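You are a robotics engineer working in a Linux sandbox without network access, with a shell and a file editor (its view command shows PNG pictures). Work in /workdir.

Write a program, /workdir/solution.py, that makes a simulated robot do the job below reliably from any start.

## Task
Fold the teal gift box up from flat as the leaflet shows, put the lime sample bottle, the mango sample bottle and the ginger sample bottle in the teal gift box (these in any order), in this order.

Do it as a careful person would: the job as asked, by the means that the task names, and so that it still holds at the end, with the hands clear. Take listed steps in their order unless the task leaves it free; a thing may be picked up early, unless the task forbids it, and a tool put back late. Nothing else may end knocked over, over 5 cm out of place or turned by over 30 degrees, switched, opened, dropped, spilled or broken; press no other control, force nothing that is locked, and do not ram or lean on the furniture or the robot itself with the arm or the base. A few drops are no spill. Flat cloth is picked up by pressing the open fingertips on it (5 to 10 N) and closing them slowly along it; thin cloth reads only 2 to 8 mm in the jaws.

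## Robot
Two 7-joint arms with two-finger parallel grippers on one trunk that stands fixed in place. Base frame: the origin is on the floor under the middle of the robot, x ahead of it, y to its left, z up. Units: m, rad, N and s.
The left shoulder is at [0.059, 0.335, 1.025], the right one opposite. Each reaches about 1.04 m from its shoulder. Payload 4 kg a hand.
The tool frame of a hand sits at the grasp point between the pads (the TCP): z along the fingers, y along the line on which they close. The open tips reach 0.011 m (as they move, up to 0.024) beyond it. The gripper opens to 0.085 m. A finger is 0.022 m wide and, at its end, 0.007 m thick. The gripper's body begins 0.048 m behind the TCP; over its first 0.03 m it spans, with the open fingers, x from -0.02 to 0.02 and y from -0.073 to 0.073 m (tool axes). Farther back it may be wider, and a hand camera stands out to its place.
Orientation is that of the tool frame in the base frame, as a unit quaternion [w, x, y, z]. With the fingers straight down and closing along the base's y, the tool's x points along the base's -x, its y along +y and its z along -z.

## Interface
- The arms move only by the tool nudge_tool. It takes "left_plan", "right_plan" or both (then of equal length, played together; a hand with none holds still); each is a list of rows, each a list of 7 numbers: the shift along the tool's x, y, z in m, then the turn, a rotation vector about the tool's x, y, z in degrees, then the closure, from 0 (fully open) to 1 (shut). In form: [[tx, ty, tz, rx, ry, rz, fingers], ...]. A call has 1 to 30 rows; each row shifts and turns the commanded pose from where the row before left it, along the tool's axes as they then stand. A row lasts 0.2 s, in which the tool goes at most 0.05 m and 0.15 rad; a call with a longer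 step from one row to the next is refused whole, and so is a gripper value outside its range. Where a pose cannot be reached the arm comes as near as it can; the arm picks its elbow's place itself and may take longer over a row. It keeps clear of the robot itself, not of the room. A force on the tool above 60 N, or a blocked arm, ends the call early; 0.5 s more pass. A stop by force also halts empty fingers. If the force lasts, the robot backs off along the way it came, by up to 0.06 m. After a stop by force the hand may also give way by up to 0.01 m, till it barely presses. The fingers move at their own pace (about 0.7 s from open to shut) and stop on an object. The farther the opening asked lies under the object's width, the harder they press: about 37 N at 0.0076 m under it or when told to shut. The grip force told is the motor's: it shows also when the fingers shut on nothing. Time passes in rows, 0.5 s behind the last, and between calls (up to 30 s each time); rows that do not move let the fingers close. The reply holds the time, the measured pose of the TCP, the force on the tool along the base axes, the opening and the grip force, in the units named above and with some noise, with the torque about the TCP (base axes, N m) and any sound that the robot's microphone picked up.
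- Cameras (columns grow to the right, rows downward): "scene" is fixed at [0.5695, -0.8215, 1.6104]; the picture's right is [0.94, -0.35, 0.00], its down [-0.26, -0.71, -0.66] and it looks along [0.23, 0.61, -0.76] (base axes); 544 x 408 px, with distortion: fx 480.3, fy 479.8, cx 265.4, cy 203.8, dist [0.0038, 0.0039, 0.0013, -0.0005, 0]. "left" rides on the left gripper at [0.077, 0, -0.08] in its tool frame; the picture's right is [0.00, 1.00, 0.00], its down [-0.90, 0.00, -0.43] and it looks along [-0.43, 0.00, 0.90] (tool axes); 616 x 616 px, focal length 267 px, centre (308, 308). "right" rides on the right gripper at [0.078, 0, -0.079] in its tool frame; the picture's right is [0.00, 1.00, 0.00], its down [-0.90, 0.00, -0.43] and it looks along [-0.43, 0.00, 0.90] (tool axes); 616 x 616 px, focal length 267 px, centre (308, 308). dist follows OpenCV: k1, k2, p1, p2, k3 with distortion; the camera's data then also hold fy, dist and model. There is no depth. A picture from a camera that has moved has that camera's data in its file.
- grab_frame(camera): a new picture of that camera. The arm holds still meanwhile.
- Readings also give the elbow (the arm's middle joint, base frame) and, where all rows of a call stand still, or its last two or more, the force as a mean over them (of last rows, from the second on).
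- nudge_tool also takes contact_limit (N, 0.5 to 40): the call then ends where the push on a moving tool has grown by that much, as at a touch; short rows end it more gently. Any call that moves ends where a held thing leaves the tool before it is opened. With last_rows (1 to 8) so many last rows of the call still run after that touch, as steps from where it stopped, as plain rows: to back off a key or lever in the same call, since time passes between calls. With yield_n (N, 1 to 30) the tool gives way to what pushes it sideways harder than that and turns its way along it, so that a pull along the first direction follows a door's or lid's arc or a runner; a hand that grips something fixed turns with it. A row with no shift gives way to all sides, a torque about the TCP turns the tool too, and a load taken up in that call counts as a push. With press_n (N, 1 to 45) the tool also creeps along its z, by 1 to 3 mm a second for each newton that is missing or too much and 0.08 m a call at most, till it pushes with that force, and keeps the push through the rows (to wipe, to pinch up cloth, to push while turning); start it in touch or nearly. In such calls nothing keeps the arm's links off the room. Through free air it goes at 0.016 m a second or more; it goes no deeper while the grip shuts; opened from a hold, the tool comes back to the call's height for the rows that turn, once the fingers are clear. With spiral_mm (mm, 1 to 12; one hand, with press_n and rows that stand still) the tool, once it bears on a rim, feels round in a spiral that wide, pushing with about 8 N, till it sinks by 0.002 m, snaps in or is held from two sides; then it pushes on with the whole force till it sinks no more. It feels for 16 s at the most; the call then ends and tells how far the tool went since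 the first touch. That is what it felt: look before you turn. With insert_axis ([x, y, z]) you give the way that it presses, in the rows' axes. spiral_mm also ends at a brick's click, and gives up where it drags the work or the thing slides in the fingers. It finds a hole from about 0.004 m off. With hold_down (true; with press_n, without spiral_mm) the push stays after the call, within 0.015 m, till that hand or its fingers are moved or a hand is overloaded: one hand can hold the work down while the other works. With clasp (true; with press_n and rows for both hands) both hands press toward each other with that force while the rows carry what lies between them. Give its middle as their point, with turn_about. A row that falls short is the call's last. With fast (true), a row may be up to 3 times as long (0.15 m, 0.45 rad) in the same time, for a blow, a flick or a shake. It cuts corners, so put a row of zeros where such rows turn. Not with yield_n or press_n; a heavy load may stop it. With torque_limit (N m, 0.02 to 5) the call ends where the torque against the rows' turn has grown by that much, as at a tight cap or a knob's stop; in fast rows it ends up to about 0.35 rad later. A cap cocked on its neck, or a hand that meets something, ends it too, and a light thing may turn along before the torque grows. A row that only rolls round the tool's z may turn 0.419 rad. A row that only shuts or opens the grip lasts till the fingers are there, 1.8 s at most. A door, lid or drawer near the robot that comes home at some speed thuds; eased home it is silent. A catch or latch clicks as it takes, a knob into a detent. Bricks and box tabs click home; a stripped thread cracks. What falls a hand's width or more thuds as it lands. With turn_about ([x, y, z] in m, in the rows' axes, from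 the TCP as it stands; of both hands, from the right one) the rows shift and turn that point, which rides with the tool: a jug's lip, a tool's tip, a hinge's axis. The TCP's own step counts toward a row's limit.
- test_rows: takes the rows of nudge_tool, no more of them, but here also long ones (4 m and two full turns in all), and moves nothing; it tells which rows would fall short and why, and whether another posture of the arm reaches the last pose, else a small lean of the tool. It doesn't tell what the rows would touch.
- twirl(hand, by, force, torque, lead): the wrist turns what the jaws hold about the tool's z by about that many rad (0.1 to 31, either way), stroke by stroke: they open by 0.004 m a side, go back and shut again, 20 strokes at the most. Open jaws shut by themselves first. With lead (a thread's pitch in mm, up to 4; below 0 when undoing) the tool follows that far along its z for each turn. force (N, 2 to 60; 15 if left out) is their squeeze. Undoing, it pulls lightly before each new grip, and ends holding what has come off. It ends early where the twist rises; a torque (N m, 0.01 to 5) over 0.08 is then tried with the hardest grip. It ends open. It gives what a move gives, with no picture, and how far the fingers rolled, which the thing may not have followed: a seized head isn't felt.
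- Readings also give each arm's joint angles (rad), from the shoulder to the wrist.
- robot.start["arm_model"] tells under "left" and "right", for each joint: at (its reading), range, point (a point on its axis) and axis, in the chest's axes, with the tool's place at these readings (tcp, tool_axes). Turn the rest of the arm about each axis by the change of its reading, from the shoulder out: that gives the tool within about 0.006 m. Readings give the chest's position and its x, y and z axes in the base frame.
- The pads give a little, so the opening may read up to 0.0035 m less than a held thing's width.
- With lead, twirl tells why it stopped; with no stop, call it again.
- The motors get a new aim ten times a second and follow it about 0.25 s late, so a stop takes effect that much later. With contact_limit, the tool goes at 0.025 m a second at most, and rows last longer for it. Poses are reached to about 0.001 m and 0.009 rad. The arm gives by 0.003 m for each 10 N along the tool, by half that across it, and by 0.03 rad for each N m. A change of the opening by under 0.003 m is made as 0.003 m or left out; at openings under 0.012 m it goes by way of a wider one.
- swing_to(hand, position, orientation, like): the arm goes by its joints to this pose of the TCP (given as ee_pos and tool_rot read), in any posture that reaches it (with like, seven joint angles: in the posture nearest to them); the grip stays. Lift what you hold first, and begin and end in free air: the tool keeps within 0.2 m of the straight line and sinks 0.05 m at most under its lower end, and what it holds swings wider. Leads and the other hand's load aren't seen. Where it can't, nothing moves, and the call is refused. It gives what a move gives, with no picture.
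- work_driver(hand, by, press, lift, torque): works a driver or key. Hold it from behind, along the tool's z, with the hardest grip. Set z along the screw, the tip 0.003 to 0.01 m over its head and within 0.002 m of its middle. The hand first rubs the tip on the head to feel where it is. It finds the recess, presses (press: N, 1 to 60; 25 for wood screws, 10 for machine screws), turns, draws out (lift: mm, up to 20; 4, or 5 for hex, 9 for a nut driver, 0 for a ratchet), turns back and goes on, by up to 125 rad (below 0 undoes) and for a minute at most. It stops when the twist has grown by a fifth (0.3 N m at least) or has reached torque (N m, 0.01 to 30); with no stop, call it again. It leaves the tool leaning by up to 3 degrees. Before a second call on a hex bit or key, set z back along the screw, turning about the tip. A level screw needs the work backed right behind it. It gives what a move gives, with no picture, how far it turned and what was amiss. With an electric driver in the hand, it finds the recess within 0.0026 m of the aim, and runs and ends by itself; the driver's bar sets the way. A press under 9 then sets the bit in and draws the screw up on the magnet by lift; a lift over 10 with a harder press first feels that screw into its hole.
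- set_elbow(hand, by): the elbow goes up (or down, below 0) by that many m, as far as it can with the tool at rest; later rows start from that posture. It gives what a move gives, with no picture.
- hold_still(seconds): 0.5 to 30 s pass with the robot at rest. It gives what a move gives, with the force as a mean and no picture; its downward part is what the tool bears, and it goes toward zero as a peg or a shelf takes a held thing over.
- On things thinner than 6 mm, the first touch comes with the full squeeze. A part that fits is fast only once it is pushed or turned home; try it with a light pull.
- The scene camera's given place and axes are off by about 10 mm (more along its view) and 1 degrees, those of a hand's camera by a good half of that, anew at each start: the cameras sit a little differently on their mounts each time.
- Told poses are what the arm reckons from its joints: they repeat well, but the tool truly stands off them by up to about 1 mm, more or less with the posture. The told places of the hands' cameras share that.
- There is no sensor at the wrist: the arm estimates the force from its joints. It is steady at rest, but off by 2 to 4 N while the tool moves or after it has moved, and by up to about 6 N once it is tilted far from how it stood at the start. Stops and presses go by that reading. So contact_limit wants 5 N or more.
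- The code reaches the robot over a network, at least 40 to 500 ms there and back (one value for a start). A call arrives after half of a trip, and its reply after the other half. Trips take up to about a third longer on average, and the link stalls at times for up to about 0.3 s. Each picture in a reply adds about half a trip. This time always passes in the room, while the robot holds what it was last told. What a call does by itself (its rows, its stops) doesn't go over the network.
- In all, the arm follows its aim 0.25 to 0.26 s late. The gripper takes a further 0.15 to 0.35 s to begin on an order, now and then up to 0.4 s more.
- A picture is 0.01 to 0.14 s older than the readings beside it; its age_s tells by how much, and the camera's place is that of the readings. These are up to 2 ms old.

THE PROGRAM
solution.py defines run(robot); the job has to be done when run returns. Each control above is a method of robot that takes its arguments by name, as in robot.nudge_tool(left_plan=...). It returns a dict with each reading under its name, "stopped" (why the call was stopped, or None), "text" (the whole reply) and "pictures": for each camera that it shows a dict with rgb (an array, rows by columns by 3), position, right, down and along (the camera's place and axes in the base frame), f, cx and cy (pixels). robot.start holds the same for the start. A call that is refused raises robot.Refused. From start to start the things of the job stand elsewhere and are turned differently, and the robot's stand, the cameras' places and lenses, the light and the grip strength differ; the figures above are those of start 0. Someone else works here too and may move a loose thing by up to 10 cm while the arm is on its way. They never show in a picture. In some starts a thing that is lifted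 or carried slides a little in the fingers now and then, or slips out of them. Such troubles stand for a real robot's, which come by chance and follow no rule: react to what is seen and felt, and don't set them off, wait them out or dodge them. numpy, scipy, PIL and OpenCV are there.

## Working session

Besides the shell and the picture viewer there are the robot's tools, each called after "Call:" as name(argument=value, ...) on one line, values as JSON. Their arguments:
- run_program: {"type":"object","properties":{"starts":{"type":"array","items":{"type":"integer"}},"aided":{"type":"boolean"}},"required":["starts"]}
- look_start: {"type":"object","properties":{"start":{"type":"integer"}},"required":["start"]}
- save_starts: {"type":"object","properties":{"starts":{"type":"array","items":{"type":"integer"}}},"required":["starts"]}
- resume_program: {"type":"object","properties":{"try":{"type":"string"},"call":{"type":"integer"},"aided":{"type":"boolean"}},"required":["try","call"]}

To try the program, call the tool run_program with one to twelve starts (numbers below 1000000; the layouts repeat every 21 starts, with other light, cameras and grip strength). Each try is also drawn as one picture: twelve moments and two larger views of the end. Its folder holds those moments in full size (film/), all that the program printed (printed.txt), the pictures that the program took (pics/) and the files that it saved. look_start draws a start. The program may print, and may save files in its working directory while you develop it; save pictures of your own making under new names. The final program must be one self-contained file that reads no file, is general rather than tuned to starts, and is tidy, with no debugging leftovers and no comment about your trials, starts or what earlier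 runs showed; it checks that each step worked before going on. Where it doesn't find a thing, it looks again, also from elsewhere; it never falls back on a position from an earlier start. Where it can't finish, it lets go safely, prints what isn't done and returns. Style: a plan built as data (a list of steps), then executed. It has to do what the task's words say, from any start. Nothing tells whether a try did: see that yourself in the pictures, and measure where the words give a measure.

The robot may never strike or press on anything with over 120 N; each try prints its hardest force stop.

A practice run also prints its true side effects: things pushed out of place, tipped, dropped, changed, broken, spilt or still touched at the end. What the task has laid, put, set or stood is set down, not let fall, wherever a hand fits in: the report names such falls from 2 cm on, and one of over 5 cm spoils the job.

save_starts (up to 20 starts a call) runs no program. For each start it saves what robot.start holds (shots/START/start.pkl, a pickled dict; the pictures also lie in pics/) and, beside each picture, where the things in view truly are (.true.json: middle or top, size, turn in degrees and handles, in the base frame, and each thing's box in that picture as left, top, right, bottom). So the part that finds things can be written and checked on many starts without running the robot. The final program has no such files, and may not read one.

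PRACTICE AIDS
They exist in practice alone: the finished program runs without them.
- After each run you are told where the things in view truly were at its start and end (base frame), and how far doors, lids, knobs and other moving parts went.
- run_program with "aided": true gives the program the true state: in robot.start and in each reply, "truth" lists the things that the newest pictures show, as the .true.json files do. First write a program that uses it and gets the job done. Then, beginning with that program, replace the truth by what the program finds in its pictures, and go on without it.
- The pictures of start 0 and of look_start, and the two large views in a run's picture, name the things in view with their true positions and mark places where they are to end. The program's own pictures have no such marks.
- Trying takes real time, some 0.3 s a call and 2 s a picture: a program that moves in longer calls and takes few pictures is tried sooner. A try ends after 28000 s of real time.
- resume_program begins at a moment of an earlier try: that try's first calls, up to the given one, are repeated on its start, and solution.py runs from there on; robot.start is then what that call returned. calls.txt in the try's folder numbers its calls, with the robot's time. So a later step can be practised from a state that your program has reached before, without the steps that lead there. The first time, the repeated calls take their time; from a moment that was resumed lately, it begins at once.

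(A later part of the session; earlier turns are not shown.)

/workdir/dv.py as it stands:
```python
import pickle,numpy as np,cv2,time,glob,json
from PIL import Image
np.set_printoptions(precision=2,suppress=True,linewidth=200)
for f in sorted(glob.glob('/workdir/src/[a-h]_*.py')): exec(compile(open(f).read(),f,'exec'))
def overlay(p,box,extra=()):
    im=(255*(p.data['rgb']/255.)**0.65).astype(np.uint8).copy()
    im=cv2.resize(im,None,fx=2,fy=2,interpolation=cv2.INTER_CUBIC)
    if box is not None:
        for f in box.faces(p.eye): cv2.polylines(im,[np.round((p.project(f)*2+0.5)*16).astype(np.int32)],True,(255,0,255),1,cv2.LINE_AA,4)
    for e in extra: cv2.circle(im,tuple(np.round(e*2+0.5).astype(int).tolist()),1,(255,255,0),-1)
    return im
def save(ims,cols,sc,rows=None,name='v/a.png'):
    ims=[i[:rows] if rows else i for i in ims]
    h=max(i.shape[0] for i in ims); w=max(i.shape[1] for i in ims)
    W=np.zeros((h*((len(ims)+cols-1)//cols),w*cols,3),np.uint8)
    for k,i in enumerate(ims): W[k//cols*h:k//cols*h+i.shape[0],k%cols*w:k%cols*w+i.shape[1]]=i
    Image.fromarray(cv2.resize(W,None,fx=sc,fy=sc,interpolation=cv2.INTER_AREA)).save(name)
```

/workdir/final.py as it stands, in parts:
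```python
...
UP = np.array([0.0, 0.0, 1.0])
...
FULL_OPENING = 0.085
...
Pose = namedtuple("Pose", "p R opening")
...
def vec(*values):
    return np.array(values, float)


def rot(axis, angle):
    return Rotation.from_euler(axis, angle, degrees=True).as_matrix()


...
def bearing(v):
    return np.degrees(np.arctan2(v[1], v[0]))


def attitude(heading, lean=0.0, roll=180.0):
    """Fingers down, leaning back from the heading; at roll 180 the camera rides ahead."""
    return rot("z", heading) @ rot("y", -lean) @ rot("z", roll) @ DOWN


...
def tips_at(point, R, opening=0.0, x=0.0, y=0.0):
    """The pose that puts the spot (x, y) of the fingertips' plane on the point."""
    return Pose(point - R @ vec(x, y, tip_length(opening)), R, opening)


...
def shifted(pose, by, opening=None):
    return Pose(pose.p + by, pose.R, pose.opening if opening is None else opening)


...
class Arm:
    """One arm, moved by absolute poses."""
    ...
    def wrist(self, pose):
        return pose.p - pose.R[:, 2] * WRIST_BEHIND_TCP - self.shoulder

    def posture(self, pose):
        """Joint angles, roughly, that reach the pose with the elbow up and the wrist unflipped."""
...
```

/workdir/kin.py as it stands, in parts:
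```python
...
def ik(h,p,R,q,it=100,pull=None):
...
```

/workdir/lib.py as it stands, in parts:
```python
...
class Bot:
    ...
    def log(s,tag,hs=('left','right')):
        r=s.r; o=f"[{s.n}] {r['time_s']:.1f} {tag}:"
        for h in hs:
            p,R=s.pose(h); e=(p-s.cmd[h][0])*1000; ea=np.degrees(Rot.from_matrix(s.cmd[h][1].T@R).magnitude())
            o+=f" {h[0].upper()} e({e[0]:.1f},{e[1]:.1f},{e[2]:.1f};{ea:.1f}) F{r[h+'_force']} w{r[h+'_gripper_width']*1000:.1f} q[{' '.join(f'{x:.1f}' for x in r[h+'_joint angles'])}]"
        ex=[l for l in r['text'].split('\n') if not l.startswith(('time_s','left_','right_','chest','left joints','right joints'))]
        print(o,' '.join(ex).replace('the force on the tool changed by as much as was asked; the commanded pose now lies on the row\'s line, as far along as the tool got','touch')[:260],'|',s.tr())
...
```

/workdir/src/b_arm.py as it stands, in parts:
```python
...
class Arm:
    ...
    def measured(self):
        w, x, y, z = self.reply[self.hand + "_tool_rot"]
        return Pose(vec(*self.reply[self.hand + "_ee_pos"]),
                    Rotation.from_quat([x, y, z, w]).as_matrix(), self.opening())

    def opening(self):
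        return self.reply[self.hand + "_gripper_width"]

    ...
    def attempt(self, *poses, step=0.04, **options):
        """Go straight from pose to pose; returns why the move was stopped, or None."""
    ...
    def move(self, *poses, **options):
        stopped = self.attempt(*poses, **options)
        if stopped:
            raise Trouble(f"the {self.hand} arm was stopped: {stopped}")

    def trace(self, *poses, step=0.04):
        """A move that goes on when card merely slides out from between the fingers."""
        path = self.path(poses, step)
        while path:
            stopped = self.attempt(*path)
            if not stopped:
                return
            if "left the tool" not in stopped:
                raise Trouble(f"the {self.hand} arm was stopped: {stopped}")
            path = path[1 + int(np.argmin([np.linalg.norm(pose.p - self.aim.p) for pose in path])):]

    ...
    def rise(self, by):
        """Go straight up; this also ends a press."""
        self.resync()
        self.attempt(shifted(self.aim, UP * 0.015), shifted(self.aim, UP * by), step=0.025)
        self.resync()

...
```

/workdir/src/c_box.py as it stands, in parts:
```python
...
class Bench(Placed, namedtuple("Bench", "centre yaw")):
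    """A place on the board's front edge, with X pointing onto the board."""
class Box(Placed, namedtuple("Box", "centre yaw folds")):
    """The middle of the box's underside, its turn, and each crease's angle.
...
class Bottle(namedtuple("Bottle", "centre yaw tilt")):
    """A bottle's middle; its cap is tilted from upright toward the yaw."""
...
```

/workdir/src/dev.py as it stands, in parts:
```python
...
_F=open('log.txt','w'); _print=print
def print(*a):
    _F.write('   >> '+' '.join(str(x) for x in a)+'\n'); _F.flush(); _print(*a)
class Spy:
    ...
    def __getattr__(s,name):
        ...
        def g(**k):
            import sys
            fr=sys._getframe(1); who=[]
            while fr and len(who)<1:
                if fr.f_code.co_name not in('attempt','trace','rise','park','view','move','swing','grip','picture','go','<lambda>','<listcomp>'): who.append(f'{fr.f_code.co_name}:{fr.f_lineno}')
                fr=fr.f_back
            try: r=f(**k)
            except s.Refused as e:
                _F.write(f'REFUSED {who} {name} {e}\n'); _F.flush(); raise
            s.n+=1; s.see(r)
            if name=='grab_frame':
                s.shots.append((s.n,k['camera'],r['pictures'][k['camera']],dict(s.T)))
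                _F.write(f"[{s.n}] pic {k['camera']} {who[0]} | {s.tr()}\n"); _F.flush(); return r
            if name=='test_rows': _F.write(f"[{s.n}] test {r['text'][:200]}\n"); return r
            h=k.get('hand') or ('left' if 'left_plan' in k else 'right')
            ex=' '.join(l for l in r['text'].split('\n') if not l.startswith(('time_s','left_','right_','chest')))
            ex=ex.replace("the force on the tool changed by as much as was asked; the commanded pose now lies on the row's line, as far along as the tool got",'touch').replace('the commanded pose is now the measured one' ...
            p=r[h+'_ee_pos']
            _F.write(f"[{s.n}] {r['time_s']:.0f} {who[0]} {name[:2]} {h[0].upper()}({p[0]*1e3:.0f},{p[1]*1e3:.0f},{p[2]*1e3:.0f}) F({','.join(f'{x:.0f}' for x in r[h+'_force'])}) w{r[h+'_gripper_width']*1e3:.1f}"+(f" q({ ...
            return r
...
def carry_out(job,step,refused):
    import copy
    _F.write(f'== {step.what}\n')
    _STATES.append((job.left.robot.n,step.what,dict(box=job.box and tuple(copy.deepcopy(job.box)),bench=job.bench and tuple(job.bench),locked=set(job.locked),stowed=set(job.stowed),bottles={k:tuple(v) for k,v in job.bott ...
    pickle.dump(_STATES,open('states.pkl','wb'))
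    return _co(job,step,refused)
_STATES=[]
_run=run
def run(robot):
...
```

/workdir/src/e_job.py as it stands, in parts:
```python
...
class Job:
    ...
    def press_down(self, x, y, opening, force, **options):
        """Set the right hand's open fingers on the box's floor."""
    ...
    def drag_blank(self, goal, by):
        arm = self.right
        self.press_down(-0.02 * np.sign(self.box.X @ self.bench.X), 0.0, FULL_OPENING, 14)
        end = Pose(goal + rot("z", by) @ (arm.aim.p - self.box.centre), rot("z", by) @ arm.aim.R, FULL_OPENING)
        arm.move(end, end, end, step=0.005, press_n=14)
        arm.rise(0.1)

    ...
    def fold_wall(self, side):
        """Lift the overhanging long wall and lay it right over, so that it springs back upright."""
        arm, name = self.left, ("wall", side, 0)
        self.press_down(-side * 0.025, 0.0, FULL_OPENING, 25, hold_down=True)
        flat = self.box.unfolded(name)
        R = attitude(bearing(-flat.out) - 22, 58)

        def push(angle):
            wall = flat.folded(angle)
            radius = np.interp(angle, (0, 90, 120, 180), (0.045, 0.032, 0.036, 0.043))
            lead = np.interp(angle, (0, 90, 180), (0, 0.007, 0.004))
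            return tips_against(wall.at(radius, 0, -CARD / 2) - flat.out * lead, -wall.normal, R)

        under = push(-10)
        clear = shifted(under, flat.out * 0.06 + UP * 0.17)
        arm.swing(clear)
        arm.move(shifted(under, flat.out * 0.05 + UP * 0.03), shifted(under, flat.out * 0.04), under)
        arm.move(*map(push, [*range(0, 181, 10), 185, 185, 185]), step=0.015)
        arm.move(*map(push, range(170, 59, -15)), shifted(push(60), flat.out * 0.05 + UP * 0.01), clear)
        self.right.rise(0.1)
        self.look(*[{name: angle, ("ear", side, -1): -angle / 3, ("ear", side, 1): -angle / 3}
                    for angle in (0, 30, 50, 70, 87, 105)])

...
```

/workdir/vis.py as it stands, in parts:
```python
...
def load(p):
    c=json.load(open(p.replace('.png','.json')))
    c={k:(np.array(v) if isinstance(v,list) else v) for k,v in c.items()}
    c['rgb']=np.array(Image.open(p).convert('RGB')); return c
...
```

```bash
cd /workdir && ./lg 200
```

```text
12:41:38
runs/023_start0
== find the blank, the board's edge and the bottles
[1] 8 sight_blank:621 sw R(438,-315,995) F(1,2,-1) w85.1 q(0.0 0.2 -0.0 1.8 0.0 1.1 -0.0)  | (675,-165,723,y0,t0) l(672,194,768,t0) m(768,238,768,t0) g(791,-437,768,t0)
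[2] 17 sight_blank:623 sw L(504,23,981) F(0,0,1) w85.1 q(0.6 0.3 -0.0 2.0 -0.0 0.3 0.0)  | 
[3] pic left sight_blank:623 | 
[4] 23 survey:633 sw L(615,-66,960) F(-1,1,2) w85.1 q(0.6 0.7 -0.0 1.3 -0.0 0.8 1.7)  | 
[5] pic left survey:633 | 
[6] 35 survey:633 sw L(571,-121,961) F(-0,1,0) w85.1 q(0.7 0.7 0.0 1.3 0.0 0.8 -1.6)  | 
[7] pic left survey:633 | 
[8] 41 survey:633 sw L(551,-60,891) F(1,-1,0) w85.1 q(0.6 0.6 -0.0 1.8 0.1 0.1 -0.1)  | 
[9] pic left survey:633 | 
   .. cal [ 675.3 -164.1  721.5] -0.35 739 0.982
[10] 46 survey:632 sw L(438,315,995) F(0,-0,-1) w85.1 q(0.1 0.2 0.1 1.8 -0.0 1.1 -0.0)  | 
[11] 52 survey:633 sw R(606,-144,951) F(-0,0,-1) w85.1 q(0.3 0.5 0.0 1.5 -0.0 0.9 -1.6)  | 
[12] pic right survey:633 | 
[13] 63 survey:633 sw R(626,-217,951) F(-1,-0,1) w85.1 q(0.2 0.5 -0.0 1.5 -0.0 0.9 1.7)  | 
[14] pic right survey:633 | 
[15] 70 survey:633 sw R(536,-202,890) F(0,-0,-0) w85.1 q(0.2 0.4 -0.0 2.1 -0.1 0.1 0.1)  | 
[16] pic right survey:633 | 
[17] 75 survey:633 sw R(634,-176,919) F(-0,1,-2) w85.1 q(0.3 0.8 -0.0 1.1 0.0 1.3 0.0)  | 
[18] pic right survey:633 | 
   .. cal [ 674.6 -165.2  721.4] 0.19 1002 0.975
[19] 79 spot_bottles:678 sw R(438,-315,995) F(1,2,-2) w85.1 q(0.1 0.2 0.0 1.8 -0.0 1.1 -0.0)  | 
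[20] 83 spot_bottles:680 sw L(606,173,911) F(-1,2,-0) w85.1 q(-0.4 0.6 -0.6 1.9 -0.4 0.2 1.1)  | 
[21] pic left spot_bottles:680 | 
[22] 91 spot_bottles:680 sw L(548,41,911) F(3,1,1) w85.1 q(1.2 0.6 0.7 1.9 0.3 0.2 -1.0)  | 
[23] pic left spot_bottles:680 | 
   .. lime [674. 194. 765.] 0.0 0.91
   .. mango [769. 237. 765.] 0.0 0.88
[24] 96 spot_bottles:678 sw L(440,316,995) F(1,-1,1) w85.1 q(0.1 0.2 0.0 1.8 -0.0 1.1 -0.0)  | 
[25] 101 spot_bottles:680 sw R(566,-285,911) F(-0,2,0) w85.1 q(0.9 0.5 0.7 2.1 0.7 0.2 -1.4)  | 
[26] pic right spot_bottles:680 | 
[27] 110 spot_bottles:680 sw R(561,-428,911) F(0,2,-1) w85.1 q(-1.0 0.6 -0.8 2.1 -0.4 0.2 1.2)  | 
[28] pic right spot_bottles:680 | 
   .. ginger [ 793. -437.  765.] 0.0 0.91
[29] 116 look:664 sw R(632,-165,919) F(0,-0,-0) w85.1 q(0.3 0.8 -0.0 1.1 -0.0 1.3 -0.3)  | 
[30] pic right look:664 | 
   .. box [ 674.5 -165.1  721.5] 0.2 fit 0.988 
== draw the blank to the board's edge
[31] 118 press_down:705 sw R(655,-166,840) F(0,2,0) w85.1 q(0.3 0.9 0.0 1.1 0.0 1.1 -0.3)  | 
[32] 120 press_down:706 nu R(655,-165,801) F(0,1,-3) w85.1 right joints allow a turn about the tool's z of: [3.316, -3.84] | 
[33] 124 press_down:707 nu R(655,-165,741) F(1,-1,0) w85.1 right joints allow a turn about the tool's z of: [3.316, -3.84] | 
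[34] 126 press_down:708 nu R(656,-165,735) F(-4,-0,14) w85.6 right joints allow a turn about the tool's z of: [3.316, -3.84] | (676,-165,723,y0,t0) rT=-0 lT=-0
[35] 129 drag_blank:731 nu R(611,-164,732) F(6,1,15) w88.1 right joints allow a turn about the tool's z of: [3.491, -4.014] | (632,-164,723,y0,t0)
[36] 130 drag_blank:732 nu R(603,-165,762) F(0,1,-1) w85.1 right joints allow a turn about the tool's z of: [3.491, -4.014] stopped in row 3 (right hand): the held thing left the tool;  | (631,-164,72
[37] 133 look:664 sw R(579,-165,919) F(-0,0,-1) w85.1 q(0.3 0.7 0.0 1.3 0.0 1.1 -0.3)  | 
[38] pic right look:664 | 
   .. box [ 630.6 -164.2  721.5] 0.7 fit 0.988 
[39] 135 press_down:705 sw R(611,-164,840) F(-2,3,1) w85.1 q(0.3 0.8 0.0 1.3 -0.0 1.0 -0.3)  | 
[40] 136 press_down:706 nu R(611,-165,801) F(-1,-0,0) w85.1 right joints allow a turn about the tool's z of: [3.316, -4.014] | 
[41] 140 press_down:707 nu R(611,-164,740) F(2,1,2) w85.1 right joints allow a turn about the tool's z of: [3.491, -4.014] | 
[42] 142 press_down:708 nu R(611,-164,736) F(-5,0,15) w85.6 right joints allow a turn about the tool's z of: [3.491, -4.014] | 
[43] 143 drag_blank:731 nu R(608,-164,735) F(4,-0,15) w85.6 right joints allow a turn about the tool's z of: [3.491, -4.014] | (628,-165,723,y0,t0)
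[44] 145 drag_blank:732 nu R(603,-165,825) F(0,2,0) w85.1 right joints allow a turn about the tool's z of: [3.316, -4.014] | 
[45] 147 look:664 sw R(580,-165,920) F(-1,2,0) w85.1 q(0.3 0.7 0.0 1.3 -0.0 1.2 -0.3)  | 
[46] pic right look:664 | 
   .. box [ 628.1 -164.5  721.5] 0.4 fit 0.988 
[47] 149 press_down:705 sw R(608,-165,840) F(-1,2,0) w85.1 q(0.3 0.8 0.0 1.3 -0.0 1.0 -0.3)  | 
[48] 151 press_down:706 nu R(608,-165,800) F(1,0,-2) w85.1 right joints allow a turn about the tool's z of: [3.316, -4.014] | 
[49] 154 press_down:707 nu R(608,-165,740) F(-1,2,1) w85.1 right joints allow a turn about the tool's z of: [3.491, -4.014] | 
[50] 156 press_down:708 nu R(609,-165,736) F(-5,-2,14) w85.6 right joints allow a turn about the tool's z of: [3.491, -4.014] | 
[51] 158 drag_blank:731 nu R(608,-165,736) F(2,-0,13) w85.6 right joints allow a turn about the tool's z of: [3.491, -4.014] | 
[52] 160 drag_blank:732 nu R(602,-165,826) F(-0,2,-2) w85.1 right joints allow a turn about the tool's z of: [3.316, -4.014] | 
[53] 161 look:664 sw R(579,-165,920) F(-0,2,-2) w85.1 q(0.3 0.7 0.0 1.3 -0.0 1.1 -0.3)  | 
[54] pic right look:664 | 
   .. box [ 627.5 -164.6  721.5] 0.4 fit 0.988 
[55] 163 press_down:705 sw R(608,-165,840) F(-0,2,1) w85.1 q(0.3 0.8 0.0 1.3 -0.0 1.0 -0.3)  | 
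[56] 164 press_down:706 nu R(608,-164,802) F(1,-0,-1) w85.1 right joints allow a turn about the tool's z of: [3.316, -4.014] | 
[57] 168 press_down:707 nu R(608,-164,740) F(0,0,1) w85.1 right joints allow a turn about the tool's z of: [3.491, -4.014] | 
[58] 170 press_down:708 nu R(608,-164,735) F(-5,-1,13) w85.6 right joints allow a turn about the tool's z of: [3.491, -4.014] | 
[59] 171 drag_blank:731 nu R(608,-164,735) F(2,0,13) w85.6 right joints allow a turn about the tool's z of: [3.491, -4.014] | 
[60] 173 drag_blank:732 nu R(603,-166,826) F(-1,1,-2) w85.1 right joints allow a turn about the tool's z of: [3.316, -4.014] | 
[61] 175 look:664 sw R(580,-165,920) F(1,1,-2) w85.1 q(0.3 0.7 0.0 1.3 -0.0 1.1 -0.3)  | 
[62] pic right look:664 | 
   .. box [ 627.3 -164.3  721.5] 0.3 fit 0.987 
   >> Not done: draw the blank to the board's edge; fold up the first long wall; turn the second long wall to the edge; fold up the second long wall; turn the first end over the edge; fold in the firs
[63] 178 stand_clear:980 sw R(438,-315,994) F(-0,2,-2) w85.1 q(0.1 0.2 0.0 1.8 -0.0 1.1 -0.0)  | rI=-0 lI=-0
Not done: draw the blank to the board's edge; fold up the first long wall; turn the second long wall to the edge; fold up the second long wall; turn the first end over the edge; fold in the first end's ears; roll the first end over its ears and lock it; turn the second end over the edge; fold in the second end's ears; roll the second end over its ears and lock it; set the box back on the board; put the lime bottle in the box; put the mango bottle in the box; put the ginger bottle in the box
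```

```bash
cd /workdir && python3 - <<'E'
s=open('src/e_job.py').read()
s=s.replace('''        self.press_down(-0.02 * np.sign(self.box.X @ self.bench.X), 0.0, FULL_OPENING, 14)
        end = Pose(goal + rot("z", by) @ (arm.aim.p - self.box.centre), rot("z", by) @ arm.aim.R, FULL_OPENING)
        arm.move(end, end, end, step=0.005, press_n=14)
        arm.rise(0.1)''','''        self.press_down(-0.02 * np.sign(self.box.X @ self.bench.X), 0.0, FULL_OPENING, 11)
        target, R = goal + rot("z", by) @ (arm.measured().p - self.box.centre), rot("z", by) @ arm.aim.R
        for _ in range(4):
            short = (target - arm.measured().p) * vec(1, 1, 0)
            arm.trace(*[Pose(arm.aim.p + short, R, FULL_OPENING)] * 3, step=0.005, press_n=11)
            if np.linalg.norm((target - arm.measured().p)[:2]) < 0.0015:
                break
        arm.rise(0.1)''')
open('src/e_job.py','w').write(s)
s=open('src/b_arm.py').read()
s=s.replace("def trace(self, *poses, step=0.04):","def trace(self, *poses, step=0.04, **options):").replace("stopped = self.attempt(*path)\n","stopped = self.attempt(*path, **options)\n")
s=s.replace("self.attempt(shifted(self.aim, UP * 0.015), shifted(self.aim, UP * by), step=0.025)","self.trace(shifted(self.aim, UP * 0.015), shifted(self.aim, UP * by), step=0.025)")
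open('src/b_arm.py','w').write(s)
s=open('src/dev.py').read()
s=s.replace("('time_s','left_','right_','chest')","('time_s','left_','right_','chest','left joints','right joints')")
s=s.replace('''    _F.write(f'== {step.what}\\n')
''','''    if RESUME and not _STATES:
        n,what,st=[x for x in pickle.load(open(f'/workdir/runs/{RESUME[0]}/states.pkl','rb')) if x[0]==RESUME[1]][-1]
        if what!=step.what: return True
        job.box=Box(*st['box']); job.bench=Bench(*st['bench']); job.locked=st['locked']; job.stowed=st['stowed']
        job.bottles={k:Bottle(*v) for k,v in st['bottles'].items()}; job.left.mount,job.right.mount=st['mounts']; job.left.robot.n=n
        for arm in (job.left,job.right):
            if arm.opening()<0.004: arm.aim=arm.aim._replace(opening=0.0)
        HOOK(job)
    _F.write(f'== {job.left.robot.n} {step.what}\\n')
''')
s=s.replace("_STATES=[]\n","_STATES=[]; RESUME=None\ndef HOOK(job): pass\n")
open('src/dev.py','w').write(s)
E
./mk; grep -n . runs/023_start0/calls.txt | sed -n '1,3p;30,33p' | cut -c1-100; python3 -c "
import pickle
print([(x[0],x[1]) for x in pickle.load(open('runs/023_start0/states.pkl','rb'))])"; echo "RESUME=('023_start0',30)" > r.py; ./mk r.py
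```

```text
1127 solution.py
1:1 8.4 s swing_to
2:2 17.0 s swing_to
3:3 17.4 s grab_frame
30:30 116.6 s grab_frame
31:31 118.4 s swing_to
32:32 120.2 s nudge_tool
33:33 123.5 s nudge_tool
[(0, "find the blank, the board's edge and the bottles"), (30, "draw the blank to the board's edge")]
1128 solution.py
```

Call:
resume_program(try="023_start0", call=30, aided=true)

```text
start 0: the program ran to its end; ended at 199 s after 48 calls; force stops 0; side effects: none; picture: runs/024_start0/film.png
truly, at the start (base frame, m): teal gift box middle [0.675, -0.165, 0.723], turned -90.0 degrees; lime sample bottle middle [0.672, 0.194, 0.768], turned -5.0 degrees; teal gift box inside top [0.679, -0.165, 0.725], turned -90.0 degrees; mango sample bottle middle [0.768, 0.238, 0.768], turned 52.0 degrees; ginger sample bottle middle [0.791, -0.437, 0.768], turned 42.0 degrees; teal gift box front wall middle [0.589, -0.165, 0.723], turned to 0.0 degrees (shut 90.0, open 0.0); teal gift box right front ear middle [0.591, -0.302, 0.723], turned to 0.0 degrees (shut 90.0, open 0.0); teal gift box right outer wall middle [0.675, -0.303, 0.723], turned to 0.0 degrees (shut 90.0, open 0.0); teal gift box right wall top middle [0.675, -0.33, 0.723], turned to 0.0 degrees (shut 90.0, open 0.0); teal gift box right inner wall middle [0.675, -0.357, 0.723], turned to 0.0 degrees (shut 90.0, open 0.0); teal gift box left front ear middle [0.591, -0.028, 0.723], turned to 0.0 degrees (shut 90.0, open 0.0); teal gift box left inner wall middle [0.675, 0.026, 0.723], turned to 0.0 degrees (shut 90.0, open 0.0); bamboo board middle [0.73, -0.165, 0.722], turned -90.0 degrees; teal gift box left outer wall middle [0.675, -0.028, 0.723], turned to 0.0 degrees (shut 90.0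, open 0.0); teal gift box left wall top middle [0.675, 0.0, 0.723], turned to 0.0 degrees (shut 90.0, open 0.0); teal gift box back wall middle [0.761, -0.165, 0.723], turned to 0.0 degrees (shut 90.0, open 0.0)
truly, at the end (base frame, m): teal gift box middle [0.627, -0.164, 0.723], turned -90.0 degrees; lime sample bottle middle [0.672, 0.194, 0.768], turned -5.0 degrees; teal gift box inside top [0.631, -0.164, 0.725], turned -90.0 degrees; mango sample bottle middle [0.768, 0.238, 0.768], turned 52.0 degrees; ginger sample bottle middle [0.791, -0.437, 0.768], turned 42.0 degrees; teal gift box right front ear middle [0.542, -0.3, 0.724], turned to 0.0 degrees (shut 90.0, open 0.0); teal gift box front wall middle [0.542, -0.164, 0.724], turned to 0.0 degrees (shut 90.0, open 0.0); teal gift box right wall top middle [0.627, -0.329, 0.724], turned to -0.0 degrees (shut 90.0, open 0.0); teal gift box right outer wall middle [0.627, -0.302, 0.724], turned to 0.1 degrees (shut 90.0, open 0.0); teal gift box right inner wall middle [0.626, -0.356, 0.724], turned to -0.0 degrees (shut 90.0, open 0.0); teal gift box right back ear middle [0.711, -0.301, 0.724], turned to 0.0 degrees (shut 90.0, open 0.0); teal gift box left front ear middle [0.544, -0.027, 0.724], turned to 0.0 degrees (shut 90.0, open 0.0); teal gift box back wall middle [0.713, -0.164, 0.724], turned to 0.0 degrees (shut 90.0, open 0.0); bamboo board middle [0.73, -0.165, 0.722], turned -90.0 degrees; teal gift box left inner wall middle [0.628, 0.028, 0.724], turned to -0.0 degrees (shut 90.0, open 0.0); teal gift box left outer wall middle [0.628, -0.027, 0.724], turned to 0.1 degrees (shut 90.0, open 0.0)
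truly, parts that move: teal gift box front wall turns from 90 (shut) to 0 (open) degrees: 0 at the start, 0 to 0 on the way, 0 at the end; teal gift box right front ear turns from 90 (shut) to 0 (open) degrees: 0 at the start, 0 to 0 on the way, 0 at the end; teal gift box right outer wall turns from 90 (shut) to 0 (open) degrees: 0 at the start, 0 to 0.1 on the way, 0.1 at the end; teal gift box right wall top turns from 90 (shut) to 0 (open) degrees: 0 at the start, 0 to 0 on the way, -0 at the end; teal gift box right inner wall turns from 90 (shut) to 0 (open) degrees: 0 at the start, 0 to 0 on the way, -0 at the end; teal gift box left front ear turns from 90 (shut) to 0 (open) degrees: 0 at the start, 0 to 0 on the way, 0 at the end; teal gift box left inner wall turns from 90 (shut) to 0 (open) degrees: 0 at the start, 0 to 0 on the way, -0 at the end; teal gift box left outer wall turns from 90 (shut) to 0 (open) degrees: 0 at the start, 0 to 0.1 on the way, 0.1 at the end
fold up the first long wall: it found no way there; nothing moved
fold up the first long wall: it found no way there; nothing moved
fold up the first long wall: it found no way there; nothing moved
fold up the first long wall: it found no way there; nothing moved
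Not done: fold up the first long wall; turn the second long wall to the edge; fold up the second long wall; turn the first end over the edge; fold in the first end's ears; roll the first end over its ears and lock it; turn the second end over the edge; fold in the second end's ears; roll the second end over its ears and lock it; set the box back on the board; put the lime bottle in the box; put the mango bottle in the box; put the ginger bottle in the box
```

```bash
cd /workdir && ./lg 200 | head -24; cat kin.py | head -50
```

```text
12:46:43
runs/024_start0
== 30 draw the blank to the board's edge
[31] 118 press_down:705 sw R(654,-165,840) F(0,1,1) w85.1 q(0.3 0.9 0.0 1.1 0.0 1.1 -0.3)  | (675,-165,723,y0,t0) l(672,194,768,t0) m(768,238,768,t0) g(791,-437,768,t0)
[32] 120 press_down:706 nu R(654,-165,800) F(-0,-0,-2) w85.1  | 
[33] 123 press_down:707 nu R(654,-165,740) F(0,-0,2) w85.1  | 
[34] 125 press_down:708 nu R(655,-165,736) F(-3,0,11) w85.6  | lT=-0
[35] 128 drag_blank:733 nu R(608,-165,734) F(4,-0,9) w87.2  | (633,-165,723,y0,t0) rT=-0
[36] 130 drag_blank:733 nu R(603,-165,733) F(4,1,10) w87.6  | (629,-165,723,y0,t0)
[37] 131 drag_blank:736 nu R(598,-165,762) F(-0,2,-1) w85.1 stopped in row 3 (right hand): the held thing left the tool;  | 
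[38] 133 drag_blank:736 nu R(604,-166,833) F(0,1,-2) w85.1  | 
[39] 134 look:664 sw R(579,-165,919) F(1,2,-2) w85.1 q(0.3 0.7 0.0 1.3 0.0 1.1 -0.3)  | 
[40] pic right look:664 | 
   .. box [ 628.6 -164.7  721.5] 0.1 fit 0.988 
[41] 136 press_down:705 sw R(608,-165,840) F(-1,-1,0) w85.1 q(0.3 0.8 0.0 1.3 0.0 1.0 -0.3)  | 
[42] 138 press_down:706 nu R(608,-165,801) F(-1,-1,1) w85.1  | 
[43] 141 press_down:707 nu R(609,-165,740) F(-0,1,2) w85.1  | 
[44] 143 press_down:708 nu R(609,-164,736) F(-4,-2,12) w85.6  | 
[45] 145 drag_blank:733 nu R(606,-165,736) F(2,-0,10) w85.6  | (627,-165,723,y0,t0)
[46] 146 drag_blank:733 nu R(604,-165,736) F(4,0,10) w85.6  | (625,-165,723,y0,t0)
[47] 148 drag_blank:736 nu R(600,-165,827) F(1,1,-2) w85.1  | (624,-165,723,y0,t0)
[48] 150 look:664 sw R(579,-165,920) F(0,1,-2) w85.1 q(0.3 0.7 0.0 1.3 0.0 1.1 -0.3)  | 
[49] pic right look:664 | 
   .. box [ 623.8 -164.9  721.5] -0.1 fit 0.988 
import pickle,numpy as np
from scipy.spatial.transform import Rotation as Rot
AM=pickle.load(open('/workdir/shots/0/start.pkl','rb'))['arm_model']; CH=np.array([0,0,1.0248])
def fk(h,q):
    m=AM[h]; R=np.eye(3); t=np.zeros(3); A=[];P=[]
    for a,p,q0,qi in zip(m['axis'],m['point'],m['at'],q):
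        a=np.array(a)/np.linalg.norm(a); p=np.array(p)
        A.append(R@a); P.append(R@p+t)
        Ri=Rot.from_rotvec(a*(qi-q0)).as_matrix(); t=t+R@(p-Ri@p); R=R@Ri
    tcp=R@np.array(m['tcp'])+t; Rt=R@np.array(m['tool_axes']).T
    J=np.array([np.r_[np.cross(a,tcp-p),a] for a,p in zip(A,P)]).T
    return tcp+CH,Rt,J,np.array(P)+CH
def lim(h): return np.array(AM[h]['range'])
def ik(h,p,R,q,it=100,pull=None):
    q=np.array(q,float); L=lim(h)
    for i in range(it):
        p0,R0,J,_=fk(h,q); e=np.r_[p-p0,Rot.from_matrix(R@R0.T).as_rotvec()]
        Jp=J.T@np.linalg.inv(J@J.T+1e-5*np.eye(6)); d=Jp@e
        if pull is not None: d+=(np.eye(7)-Jp@J)@(np.array(pull)-q)*0.3
        n=np.abs(d).max(); d*=min(1,0.2/max(n,1e-9)); q=np.clip(q+d,L[:,0],L[:,1])
        if n<1e-4: break
    return q,np.linalg.norm(e[:3])+0.1*np.linalg.norm(e[3:])
def margin(h,q): L=lim(h); return np.minimum(q-L[:,0],L[:,1]-q)
def sols(h,p,R,n=40,seed=0):
    rng=np.random.default_rng(seed); L=lim(h); out=[]
    for i in range(n):
        q,e=ik(h,p,R,rng.uniform(L[:,0],L[:,1])*0.8,pull=None)
        if e<1e-3: out.append(q)
    return out
def follow(h,q,poses):
    Q=[]
    for p,R,*_ in poses:
        q,e=ik(h,p,R,q); Q.append(np.r_[q,e])
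    return np.array(Q)
```

```bash
cd /workdir && ./lg 220 | sed -n 25,40p; cat > t4.py <<'E'
from dv import *
import kin
class Rb: start=pickle.load(open('shots/0/start.pkl','rb'))
L=Arm(Rb,'left')
for y in(-0.21,-0.165,-0.05):
  for head in(-22,-35):
    for tip,lean in (((0.46,y,0.87),58),((0.46,y,0.87),20),((0.47,y,0.74),58),((0.52,y,0.71),58),((0.56,y,0.76),58),((0.6,y,0.735),58)):
        p=tips_at(vec(*tip),attitude(head,lean)); q=np.array(L.posture(p)); qq,e=kin.ik('left',p.p,p.R,q)
        print(y,head,tip,lean,round(np.linalg.norm(L.wrist(p)),2),q,qq,round(e,4))
E
python3 t4.py
```

```text
== 49 fold up the first long wall
[50] 152 press_down:705 sw R(649,-165,840) F(-0,1,-0) w85.1 q(0.3 0.9 0.0 1.1 -0.0 1.1 -0.3)  | 
[51] 153 press_down:706 nu R(648,-165,800) F(-1,0,-1) w85.1  | 
[52] 157 press_down:707 nu R(649,-165,740) F(0,1,3) w85.1  | 
[53] 159 press_down:708 nu R(650,-164,735) F(-11,0,24) w85.6  | (625,-165,723,y0,t0)
REFUSED ['fold_wall:780'] swing_to it found no way there; nothing moved
   >> fold up the first long wall: it found no way there; nothing moved
[54] 160 let_go:979 nu R(650,-164,735) F(-11,0,26) w85.6  | 
[55] 162 let_go:980 nu R(650,-165,848) F(-1,-0,-1) w85.1  | 
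[56] 163 press_down:705 sw R(649,-165,840) F(0,1,2) w85.1 q(0.3 0.9 0.0 1.1 -0.0 1.1 -0.3)  | 
[57] 165 press_down:706 nu R(648,-165,800) F(-1,2,-0) w85.1  | 
[58] 168 press_down:707 nu R(649,-165,740) F(-0,2,2) w85.1  | 
[59] 170 press_down:708 nu R(649,-164,735) F(-8,-2,25) w85.6  | (626,-164,723,y0,t0)
REFUSED ['fold_wall:780'] swing_to it found no way there; nothing moved
   >> fold up the first long wall: it found no way there; nothing moved
[60] 172 let_go:979 nu R(650,-164,735) F(-8,-2,25) w85.6  | 
-0.21 -22 (0.46, -0.21, 0.87) 58 0.46 [ 1.27  0.8   0.    1.81  0.   -0.26 -0.57] [ 1.87  1.03  0.99  1.86 -0.57 -0.09 -0.5 ] 0.0
-0.21 -22 (0.46, -0.21, 0.87) 20 0.6 [ 1.04  0.79  0.    1.23  0.    0.84 -0.63] [ 1.11  0.78  0.15  1.25  0.13  0.83 -0.71] 0.0
-0.21 -22 (0.47, -0.21, 0.74) 58 0.48 [ 1.25  1.09  0.    1.76  0.   -0.52 -0.55] [ 1.69  1.22  0.69  1.8  -0.83 -0.37 -0.33] 0.0
-0.21 -22 (0.52, -0.21, 0.71) 58 0.5 [ 1.15  1.18  0.    1.66  0.   -0.56 -0.47] [ 1.51  1.25  0.57  1.7  -0.8  -0.45 -0.25] 0.0
-0.21 -22 (0.56, -0.21, 0.76) 58 0.51 [ 1.07  1.08  0.    1.64  0.   -0.47 -0.41] [ 1.45  1.16  0.62  1.68 -0.7  -0.36 -0.24] 0.0
-0.21 -22 (0.6, -0.21, 0.735) 58 0.53 [ 1.01  1.15  0.    1.54  0.   -0.47 -0.36] [ 1.33  1.22  0.56  1.58 -0.68 -0.38 -0.21] 0.0
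-0.21 -35 (0.46, -0.21, 0.87) 58 0.42 [ 1.16  0.75  0.    1.96  0.   -0.51 -0.31] [ 1.47  0.78  0.47  1.99 -0.51 -0.49 -0.1 ] 0.0
-0.21 -35 (0.46, -0.21, 0.87) 20 0.59 [ 1.    0.76  0.    1.29  0.    0.77 -0.37] [ 1.05  0.75  0.1   1.31  0.08  0.76 -0.43] 0.0
-0.21 -35 (0.47, -0.21, 0.74) 58 0.44 [ 1.13  1.07  0.    1.9   0.   -0.78 -0.3 ] [ 1.31  1.08  0.26  1.92 -0.5  -0.77 -0.15] 0.0
-0.21 -35 (0.52, -0.21, 0.71) 58 0.47 [ 1.03  1.15  0.    1.79  0.   -0.78 -0.23] [ 1.16  1.16  0.2   1.81 -0.41 -0.77 -0.12] 0.0
-0.21 -35 (0.56, -0.21, 0.76) 58 0.48 [ 0.96  1.05  0.    1.76  0.   -0.65 -0.19] [ 1.1   1.05  0.22  1.78 -0.35 -0.65 -0.09] 0.0
-0.21 -35 (0.6, -0.21, 0.735) 58 0.5 [ 0.89  1.13  0.    1.65  0.   -0.63 -0.15] [ 1.    1.13  0.18  1.67 -0.29 -0.63 -0.07] 0.0
-0.165 -22 (0.46, -0.165, 0.87) 58 0.42 [ 1.23  0.75  0.    1.96  0.   -0.38 -0.54] [ 1.79  0.91  0.86  2.   -0.68 -0.27 -0.3 ] 0.0
-0.165 -22 (0.46, -0.165, 0.87) 20 0.57 [ 1.    0.71  0.    1.4   0.    0.75 -0.59] [ 1.08  0.7   0.16  1.42  0.14  0.74 -0.68] 0.0
-0.165 -22 (0.47, -0.165, 0.74) 58 0.43 [ 1.21  1.07  0.    1.91  0.   -0.66 -0.52] [ 1.56  1.13  0.5   1.94 -0.77 -0.59 -0.28] 0.0
-0.165 -22 (0.52, -0.165, 0.71) 58 0.46 [ 1.11  1.15  0.    1.81  0.   -0.7  -0.44] [ 1.38  1.19  0.4   1.84 -0.71 -0.65 -0.22] 0.0
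-0.165 -22 (0.56, -0.165, 0.76) 58 0.47 [ 1.03  1.05  0.    1.78  0.   -0.6  -0.38] [ 1.32  1.09  0.45  1.81 -0.63 -0.55 -0.19] 0.0
-0.165 -22 (0.6, -0.165, 0.735) 58 0.5 [ 0.96  1.12  0.    1.69  0.   -0.6  -0.33] [ 1.21  1.15  0.4   1.71 -0.59 -0.55 -0.16] 0.0
-0.165 -35 (0.46, -0.165, 0.87) 58 0.38 [ 1.11  0.71  0.    2.1   0.   -0.62 -0.28] [ 1.35  0.72  0.35  2.12 -0.46 -0.62 -0.08] 0.0
-0.165 -35 (0.46, -0.165, 0.87) 20 0.56 [ 0.96  0.68  0.    1.45  0.    0.68 -0.33] [ 1.01  0.67  0.1   1.47  0.08  0.67 -0.38] 0.0
-0.165 -35 (0.47, -0.165, 0.74) 58 0.4 [ 1.08  1.06  0.    2.03  0.   -0.91 -0.27] [ 1.21  1.06  0.18  2.05 -0.42 -0.91 -0.15] 0.0
-0.165 -35 (0.52, -0.165, 0.71) 58 0.43 [ 0.98  1.14  0.    1.92  0.   -0.9  -0.2 ] [ 1.06  1.14  0.13  1.94 -0.34 -0.91 -0.11] 0.0
-0.165 -35 (0.56, -0.165, 0.76) 58 0.44 [ 0.9   1.03  0.    1.89  0.   -0.76 -0.16] [ 0.99  1.03  0.15  1.9  -0.27 -0.77 -0.08] 0.0
-0.165 -35 (0.6, -0.165, 0.735) 58 0.47 [ 0.83  1.1   0.    1.78  0.   -0.74 -0.12] [ 0.9   1.1   0.12  1.79 -0.21 -0.74 -0.06] 0.0
-0.05 -22 (0.46, -0.05, 0.87) 58 0.31 [ 1.11  0.66  0.    2.31  0.   -0.71 -0.44] [ 1.41  0.69  0.42  2.34 -0.62 -0.72 -0.14] 0.0
-0.05 -22 (0.46, -0.05, 0.87) 20 0.48 [ 0.86  0.53  0.    1.75  0.    0.55 -0.45] [ 0.96  0.52  0.16  1.77  0.14  0.55 -0.56] 0.0
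-0.05 -22 (0.47, -0.05, 0.74) 58 0.33 [ 1.08  1.07  0.    2.24  0.   -1.06 -0.42] [ 1.23  1.08  0.2   2.26 -0.58 -1.06 -0.3 ] 0.0
-0.05 -22 (0.52, -0.05, 0.71) 58 0.37 [ 0.95  1.15  0.    2.13  0.   -1.06 -0.33] [ 1.06  1.15  0.15  2.15 -0.49 -1.07 -0.22] 0.0
-0.05 -22 (0.56, -0.05, 0.76) 58 0.38 [ 0.86  1.    0.    2.1   0.   -0.92 -0.27] [ 0.99  1.01  0.18  2.12 -0.42 -0.92 -0.16] 0.0
-0.05 -22 (0.6, -0.05, 0.735) 58 0.41 [ 0.79  1.07  0.    1.99  0.   -0.9  -0.22] [ 0.89  1.08  0.16  2.01 -0.36 -0.9  -0.12] 0.0
-0.05 -35 (0.46, -0.05, 0.87) 58 0.28 [ 0.92  0.65  0.    2.41  0.   -0.91 -0.17] [ 1.01  0.65  0.13  2.43 -0.25 -0.92 -0.07] 0.0
-0.05 -35 (0.46, -0.05, 0.87) 20 0.47 [ 0.81  0.52  0.    1.78  0.    0.51 -0.18] [ 0.84  0.51  0.07  1.79  0.06  0.5  -0.22] 0.0
-0.05 -35 (0.47, -0.05, 0.74) 58 0.31 [ 0.9   1.09  0.    2.33  0.   -1.28 -0.15] [ 0.92  1.09  0.05  2.35 -0.23 -1.29 -0.13] 0.0
-0.05 -35 (0.52, -0.05, 0.71) 58 0.35 [ 0.77  1.16  0.    2.2   0.   -1.22 -0.09] [ 0.78  1.16  0.03  2.21 -0.13 -1.23 -0.07] 0.0
-0.05 -35 (0.56, -0.05, 0.76) 58 0.36 [ 0.69  1.    0.    2.16  0.   -1.03 -0.04] [ 0.7   1.    0.03  2.17 -0.06 -1.04 -0.03] 0.0
-0.05 -35 (0.6, -0.05, 0.735) 58 0.4 [ 0.63  1.07  0.    2.03  0.   -0.98 -0.01] [ 0.62  1.07  0.01  2.04  0.   -0.99 -0.01] 0.0
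```

```bash
cd /workdir && python3 - <<'E'
s=open('src/e_job.py').read()
s=s.replace('''        R = attitude(bearing(-flat.out) - 22, 58)
''','''        heading = bearing(-flat.out) - 28
        R = attitude(heading, 58)
''')
s=s.replace('''        clear = shifted(under, flat.out * 0.06 + UP * 0.17)
''','''        clear = Pose(under.p + flat.out * 0.06 + UP * 0.15, attitude(heading, 15), 0.0)
''')
open('src/e_job.py','w').write(s)
E
echo "RESUME=('024_start0',49)" > r.py; ./mk r.py
```

```text
1129 solution.py
```

Call:
resume_program(try="024_start0", call=49, aided=true)

```text
start 0: the program ran to its end; ended at 510 s after 140 calls; force stops 0; side effects: none; picture: runs/025_start0/film.png
truly, at the start (base frame, m): teal gift box middle [0.675, -0.165, 0.723], turned -90.0 degrees; lime sample bottle middle [0.672, 0.194, 0.768], turned -5.0 degrees; teal gift box inside top [0.679, -0.165, 0.725], turned -90.0 degrees; mango sample bottle middle [0.768, 0.238, 0.768], turned 52.0 degrees; ginger sample bottle middle [0.791, -0.437, 0.768], turned 42.0 degrees; teal gift box front wall middle [0.589, -0.165, 0.723], turned to 0.0 degrees (shut 90.0, open 0.0); teal gift box right front ear middle [0.591, -0.302, 0.723], turned to 0.0 degrees (shut 90.0, open 0.0); teal gift box right outer wall middle [0.675, -0.303, 0.723], turned to 0.0 degrees (shut 90.0, open 0.0); teal gift box right wall top middle [0.675, -0.33, 0.723], turned to 0.0 degrees (shut 90.0, open 0.0); teal gift box right inner wall middle [0.675, -0.357, 0.723], turned to 0.0 degrees (shut 90.0, open 0.0); teal gift box left front ear middle [0.591, -0.028, 0.723], turned to 0.0 degrees (shut 90.0, open 0.0); teal gift box left inner wall middle [0.675, 0.026,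 0.723], turned to 0.0 degrees (shut 90.0, open 0.0); bamboo board middle [0.73, -0.165, 0.722], turned -90.0 degrees; teal gift box left outer wall middle [0.675, -0.028, 0.723], turned to 0.0 degrees (shut 90.0, open 0.0); teal gift box left wall top middle [0.675, 0.0, 0.723], turned to 0.0 degrees (shut 90.0, open 0.0); teal gift box back wall middle [0.761, -0.165, 0.723], turned to 0.0 degrees (shut 90.0, open 0.0)
truly, at the end (base frame, m): teal gift box middle [0.62, -0.159, 0.723], turned 121.0 degrees; lime sample bottle middle [0.674, 0.195, 0.768], turned -5.0 degrees; teal gift box inside top [0.617, -0.161, 0.725], turned 121.0 degrees; mango sample bottle middle [0.77, 0.239, 0.768], turned 52.0 degrees; ginger sample bottle middle [0.793, -0.437, 0.768], turned 42.0 degrees; teal gift box back wall middle [0.565, -0.193, 0.747], turned to 82.1 degrees (shut 90.0, open 0.0); teal gift box left back ear middle [0.621, -0.314, 0.744], turned to -32.1 degrees (shut 90.0, open 0.0); teal gift box right back ear middle [0.53, -0.083, 0.75], turned to 85.9 degrees (shut 90.0, open 0.0); teal gift box right inner wall middle [0.557, -0.054, 0.779], turned to 65.0 degrees (shut 90.0, open 0.0); teal gift box left outer wall middle [0.691, -0.277, 0.724], turned to 0.1 degrees (shut 90.0, open 0.0); teal gift box left wall top middle [0.705, -0.301, 0.724], turned to -0.0 degrees (shut 90.0, open 0.0); teal gift box right outer wall middle [0.555, -0.049, 0.742], turned to 51.2 degrees (shut 90.0, open 0.0); teal gift box left inner wall middle [0.719, -0.324, 0.724], turned to -0.0 degrees (shut 90.0, open 0.0); teal gift box front wall middle [0.676, -0.126, 0.747], turned to 81.7 degrees (shut 90.0, open 0.0); teal gift box right front ear middle [0.596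, -0.044, 0.75], turned to 86.0 degrees (shut 90.0, open 0.0); teal gift box left front ear middle [0.756, -0.234, 0.744], turned to -29.5 degrees (shut 90.0, open 0.0)
truly, parts that move: teal gift box front wall turns from 90 (shut) to 0 (open) degrees: 0 at the start, 0 to 151 on the way, 81.7 at the end; teal gift box right front ear turns from 90 (shut) to 0 (open) degrees: 0 at the start, -41.1 to 166.7 on the way, 86 at the end; teal gift box right outer wall turns from 90 (shut) to 0 (open) degrees: 0 at the start, 0 to 91.9 on the way, 51.2 at the end; teal gift box right wall top turns from 90 (shut) to 0 (open) degrees: 0 at the start, 0 to 69.9 on the way, 35.1 at the end; teal gift box right inner wall turns from 90 (shut) to 0 (open) degrees: 0 at the start, 0 to 118.4 on the way, 65 at the end; teal gift box left front ear turns from 90 (shut) to 0 (open) degrees: 0 at the start, -41.1 to 0 on the way, -29.5 at the end; teal gift box left inner wall turns from 90 (shut) to 0 (open) degrees: 0 at the start, 0 to 0 on the way, -0 at the end; teal gift box left outer wall turns from 90 (shut) to 0 (open) degrees: 0 at the start, 0 to 0.5 on the way, 0.1 at the end
turn the second long wall to the edge: the box does not look as it should
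roll the first end over its ears and lock it: the left arm was stopped: stopped in row 18 (left hand): the arm was blocked; the commanded pose is now the measured one
roll the first end over its ears and lock it: the left arm was stopped: stopped in row 1 (left hand): the arm was blocked; the commanded pose is now the measured one
roll the first end over its ears and lock it: the left arm was stopped: stopped in row 1 (left hand): the arm was blocked; the commanded pose is now the measured one
Not done: roll the first end over its ears and lock it; turn the second end over the edge; fold in the second end's ears; roll the second end over its ears and lock it; set the box back on the board; put the lime bottle in the box; put the mango bottle in the box; put the ginger bottle in the box
```

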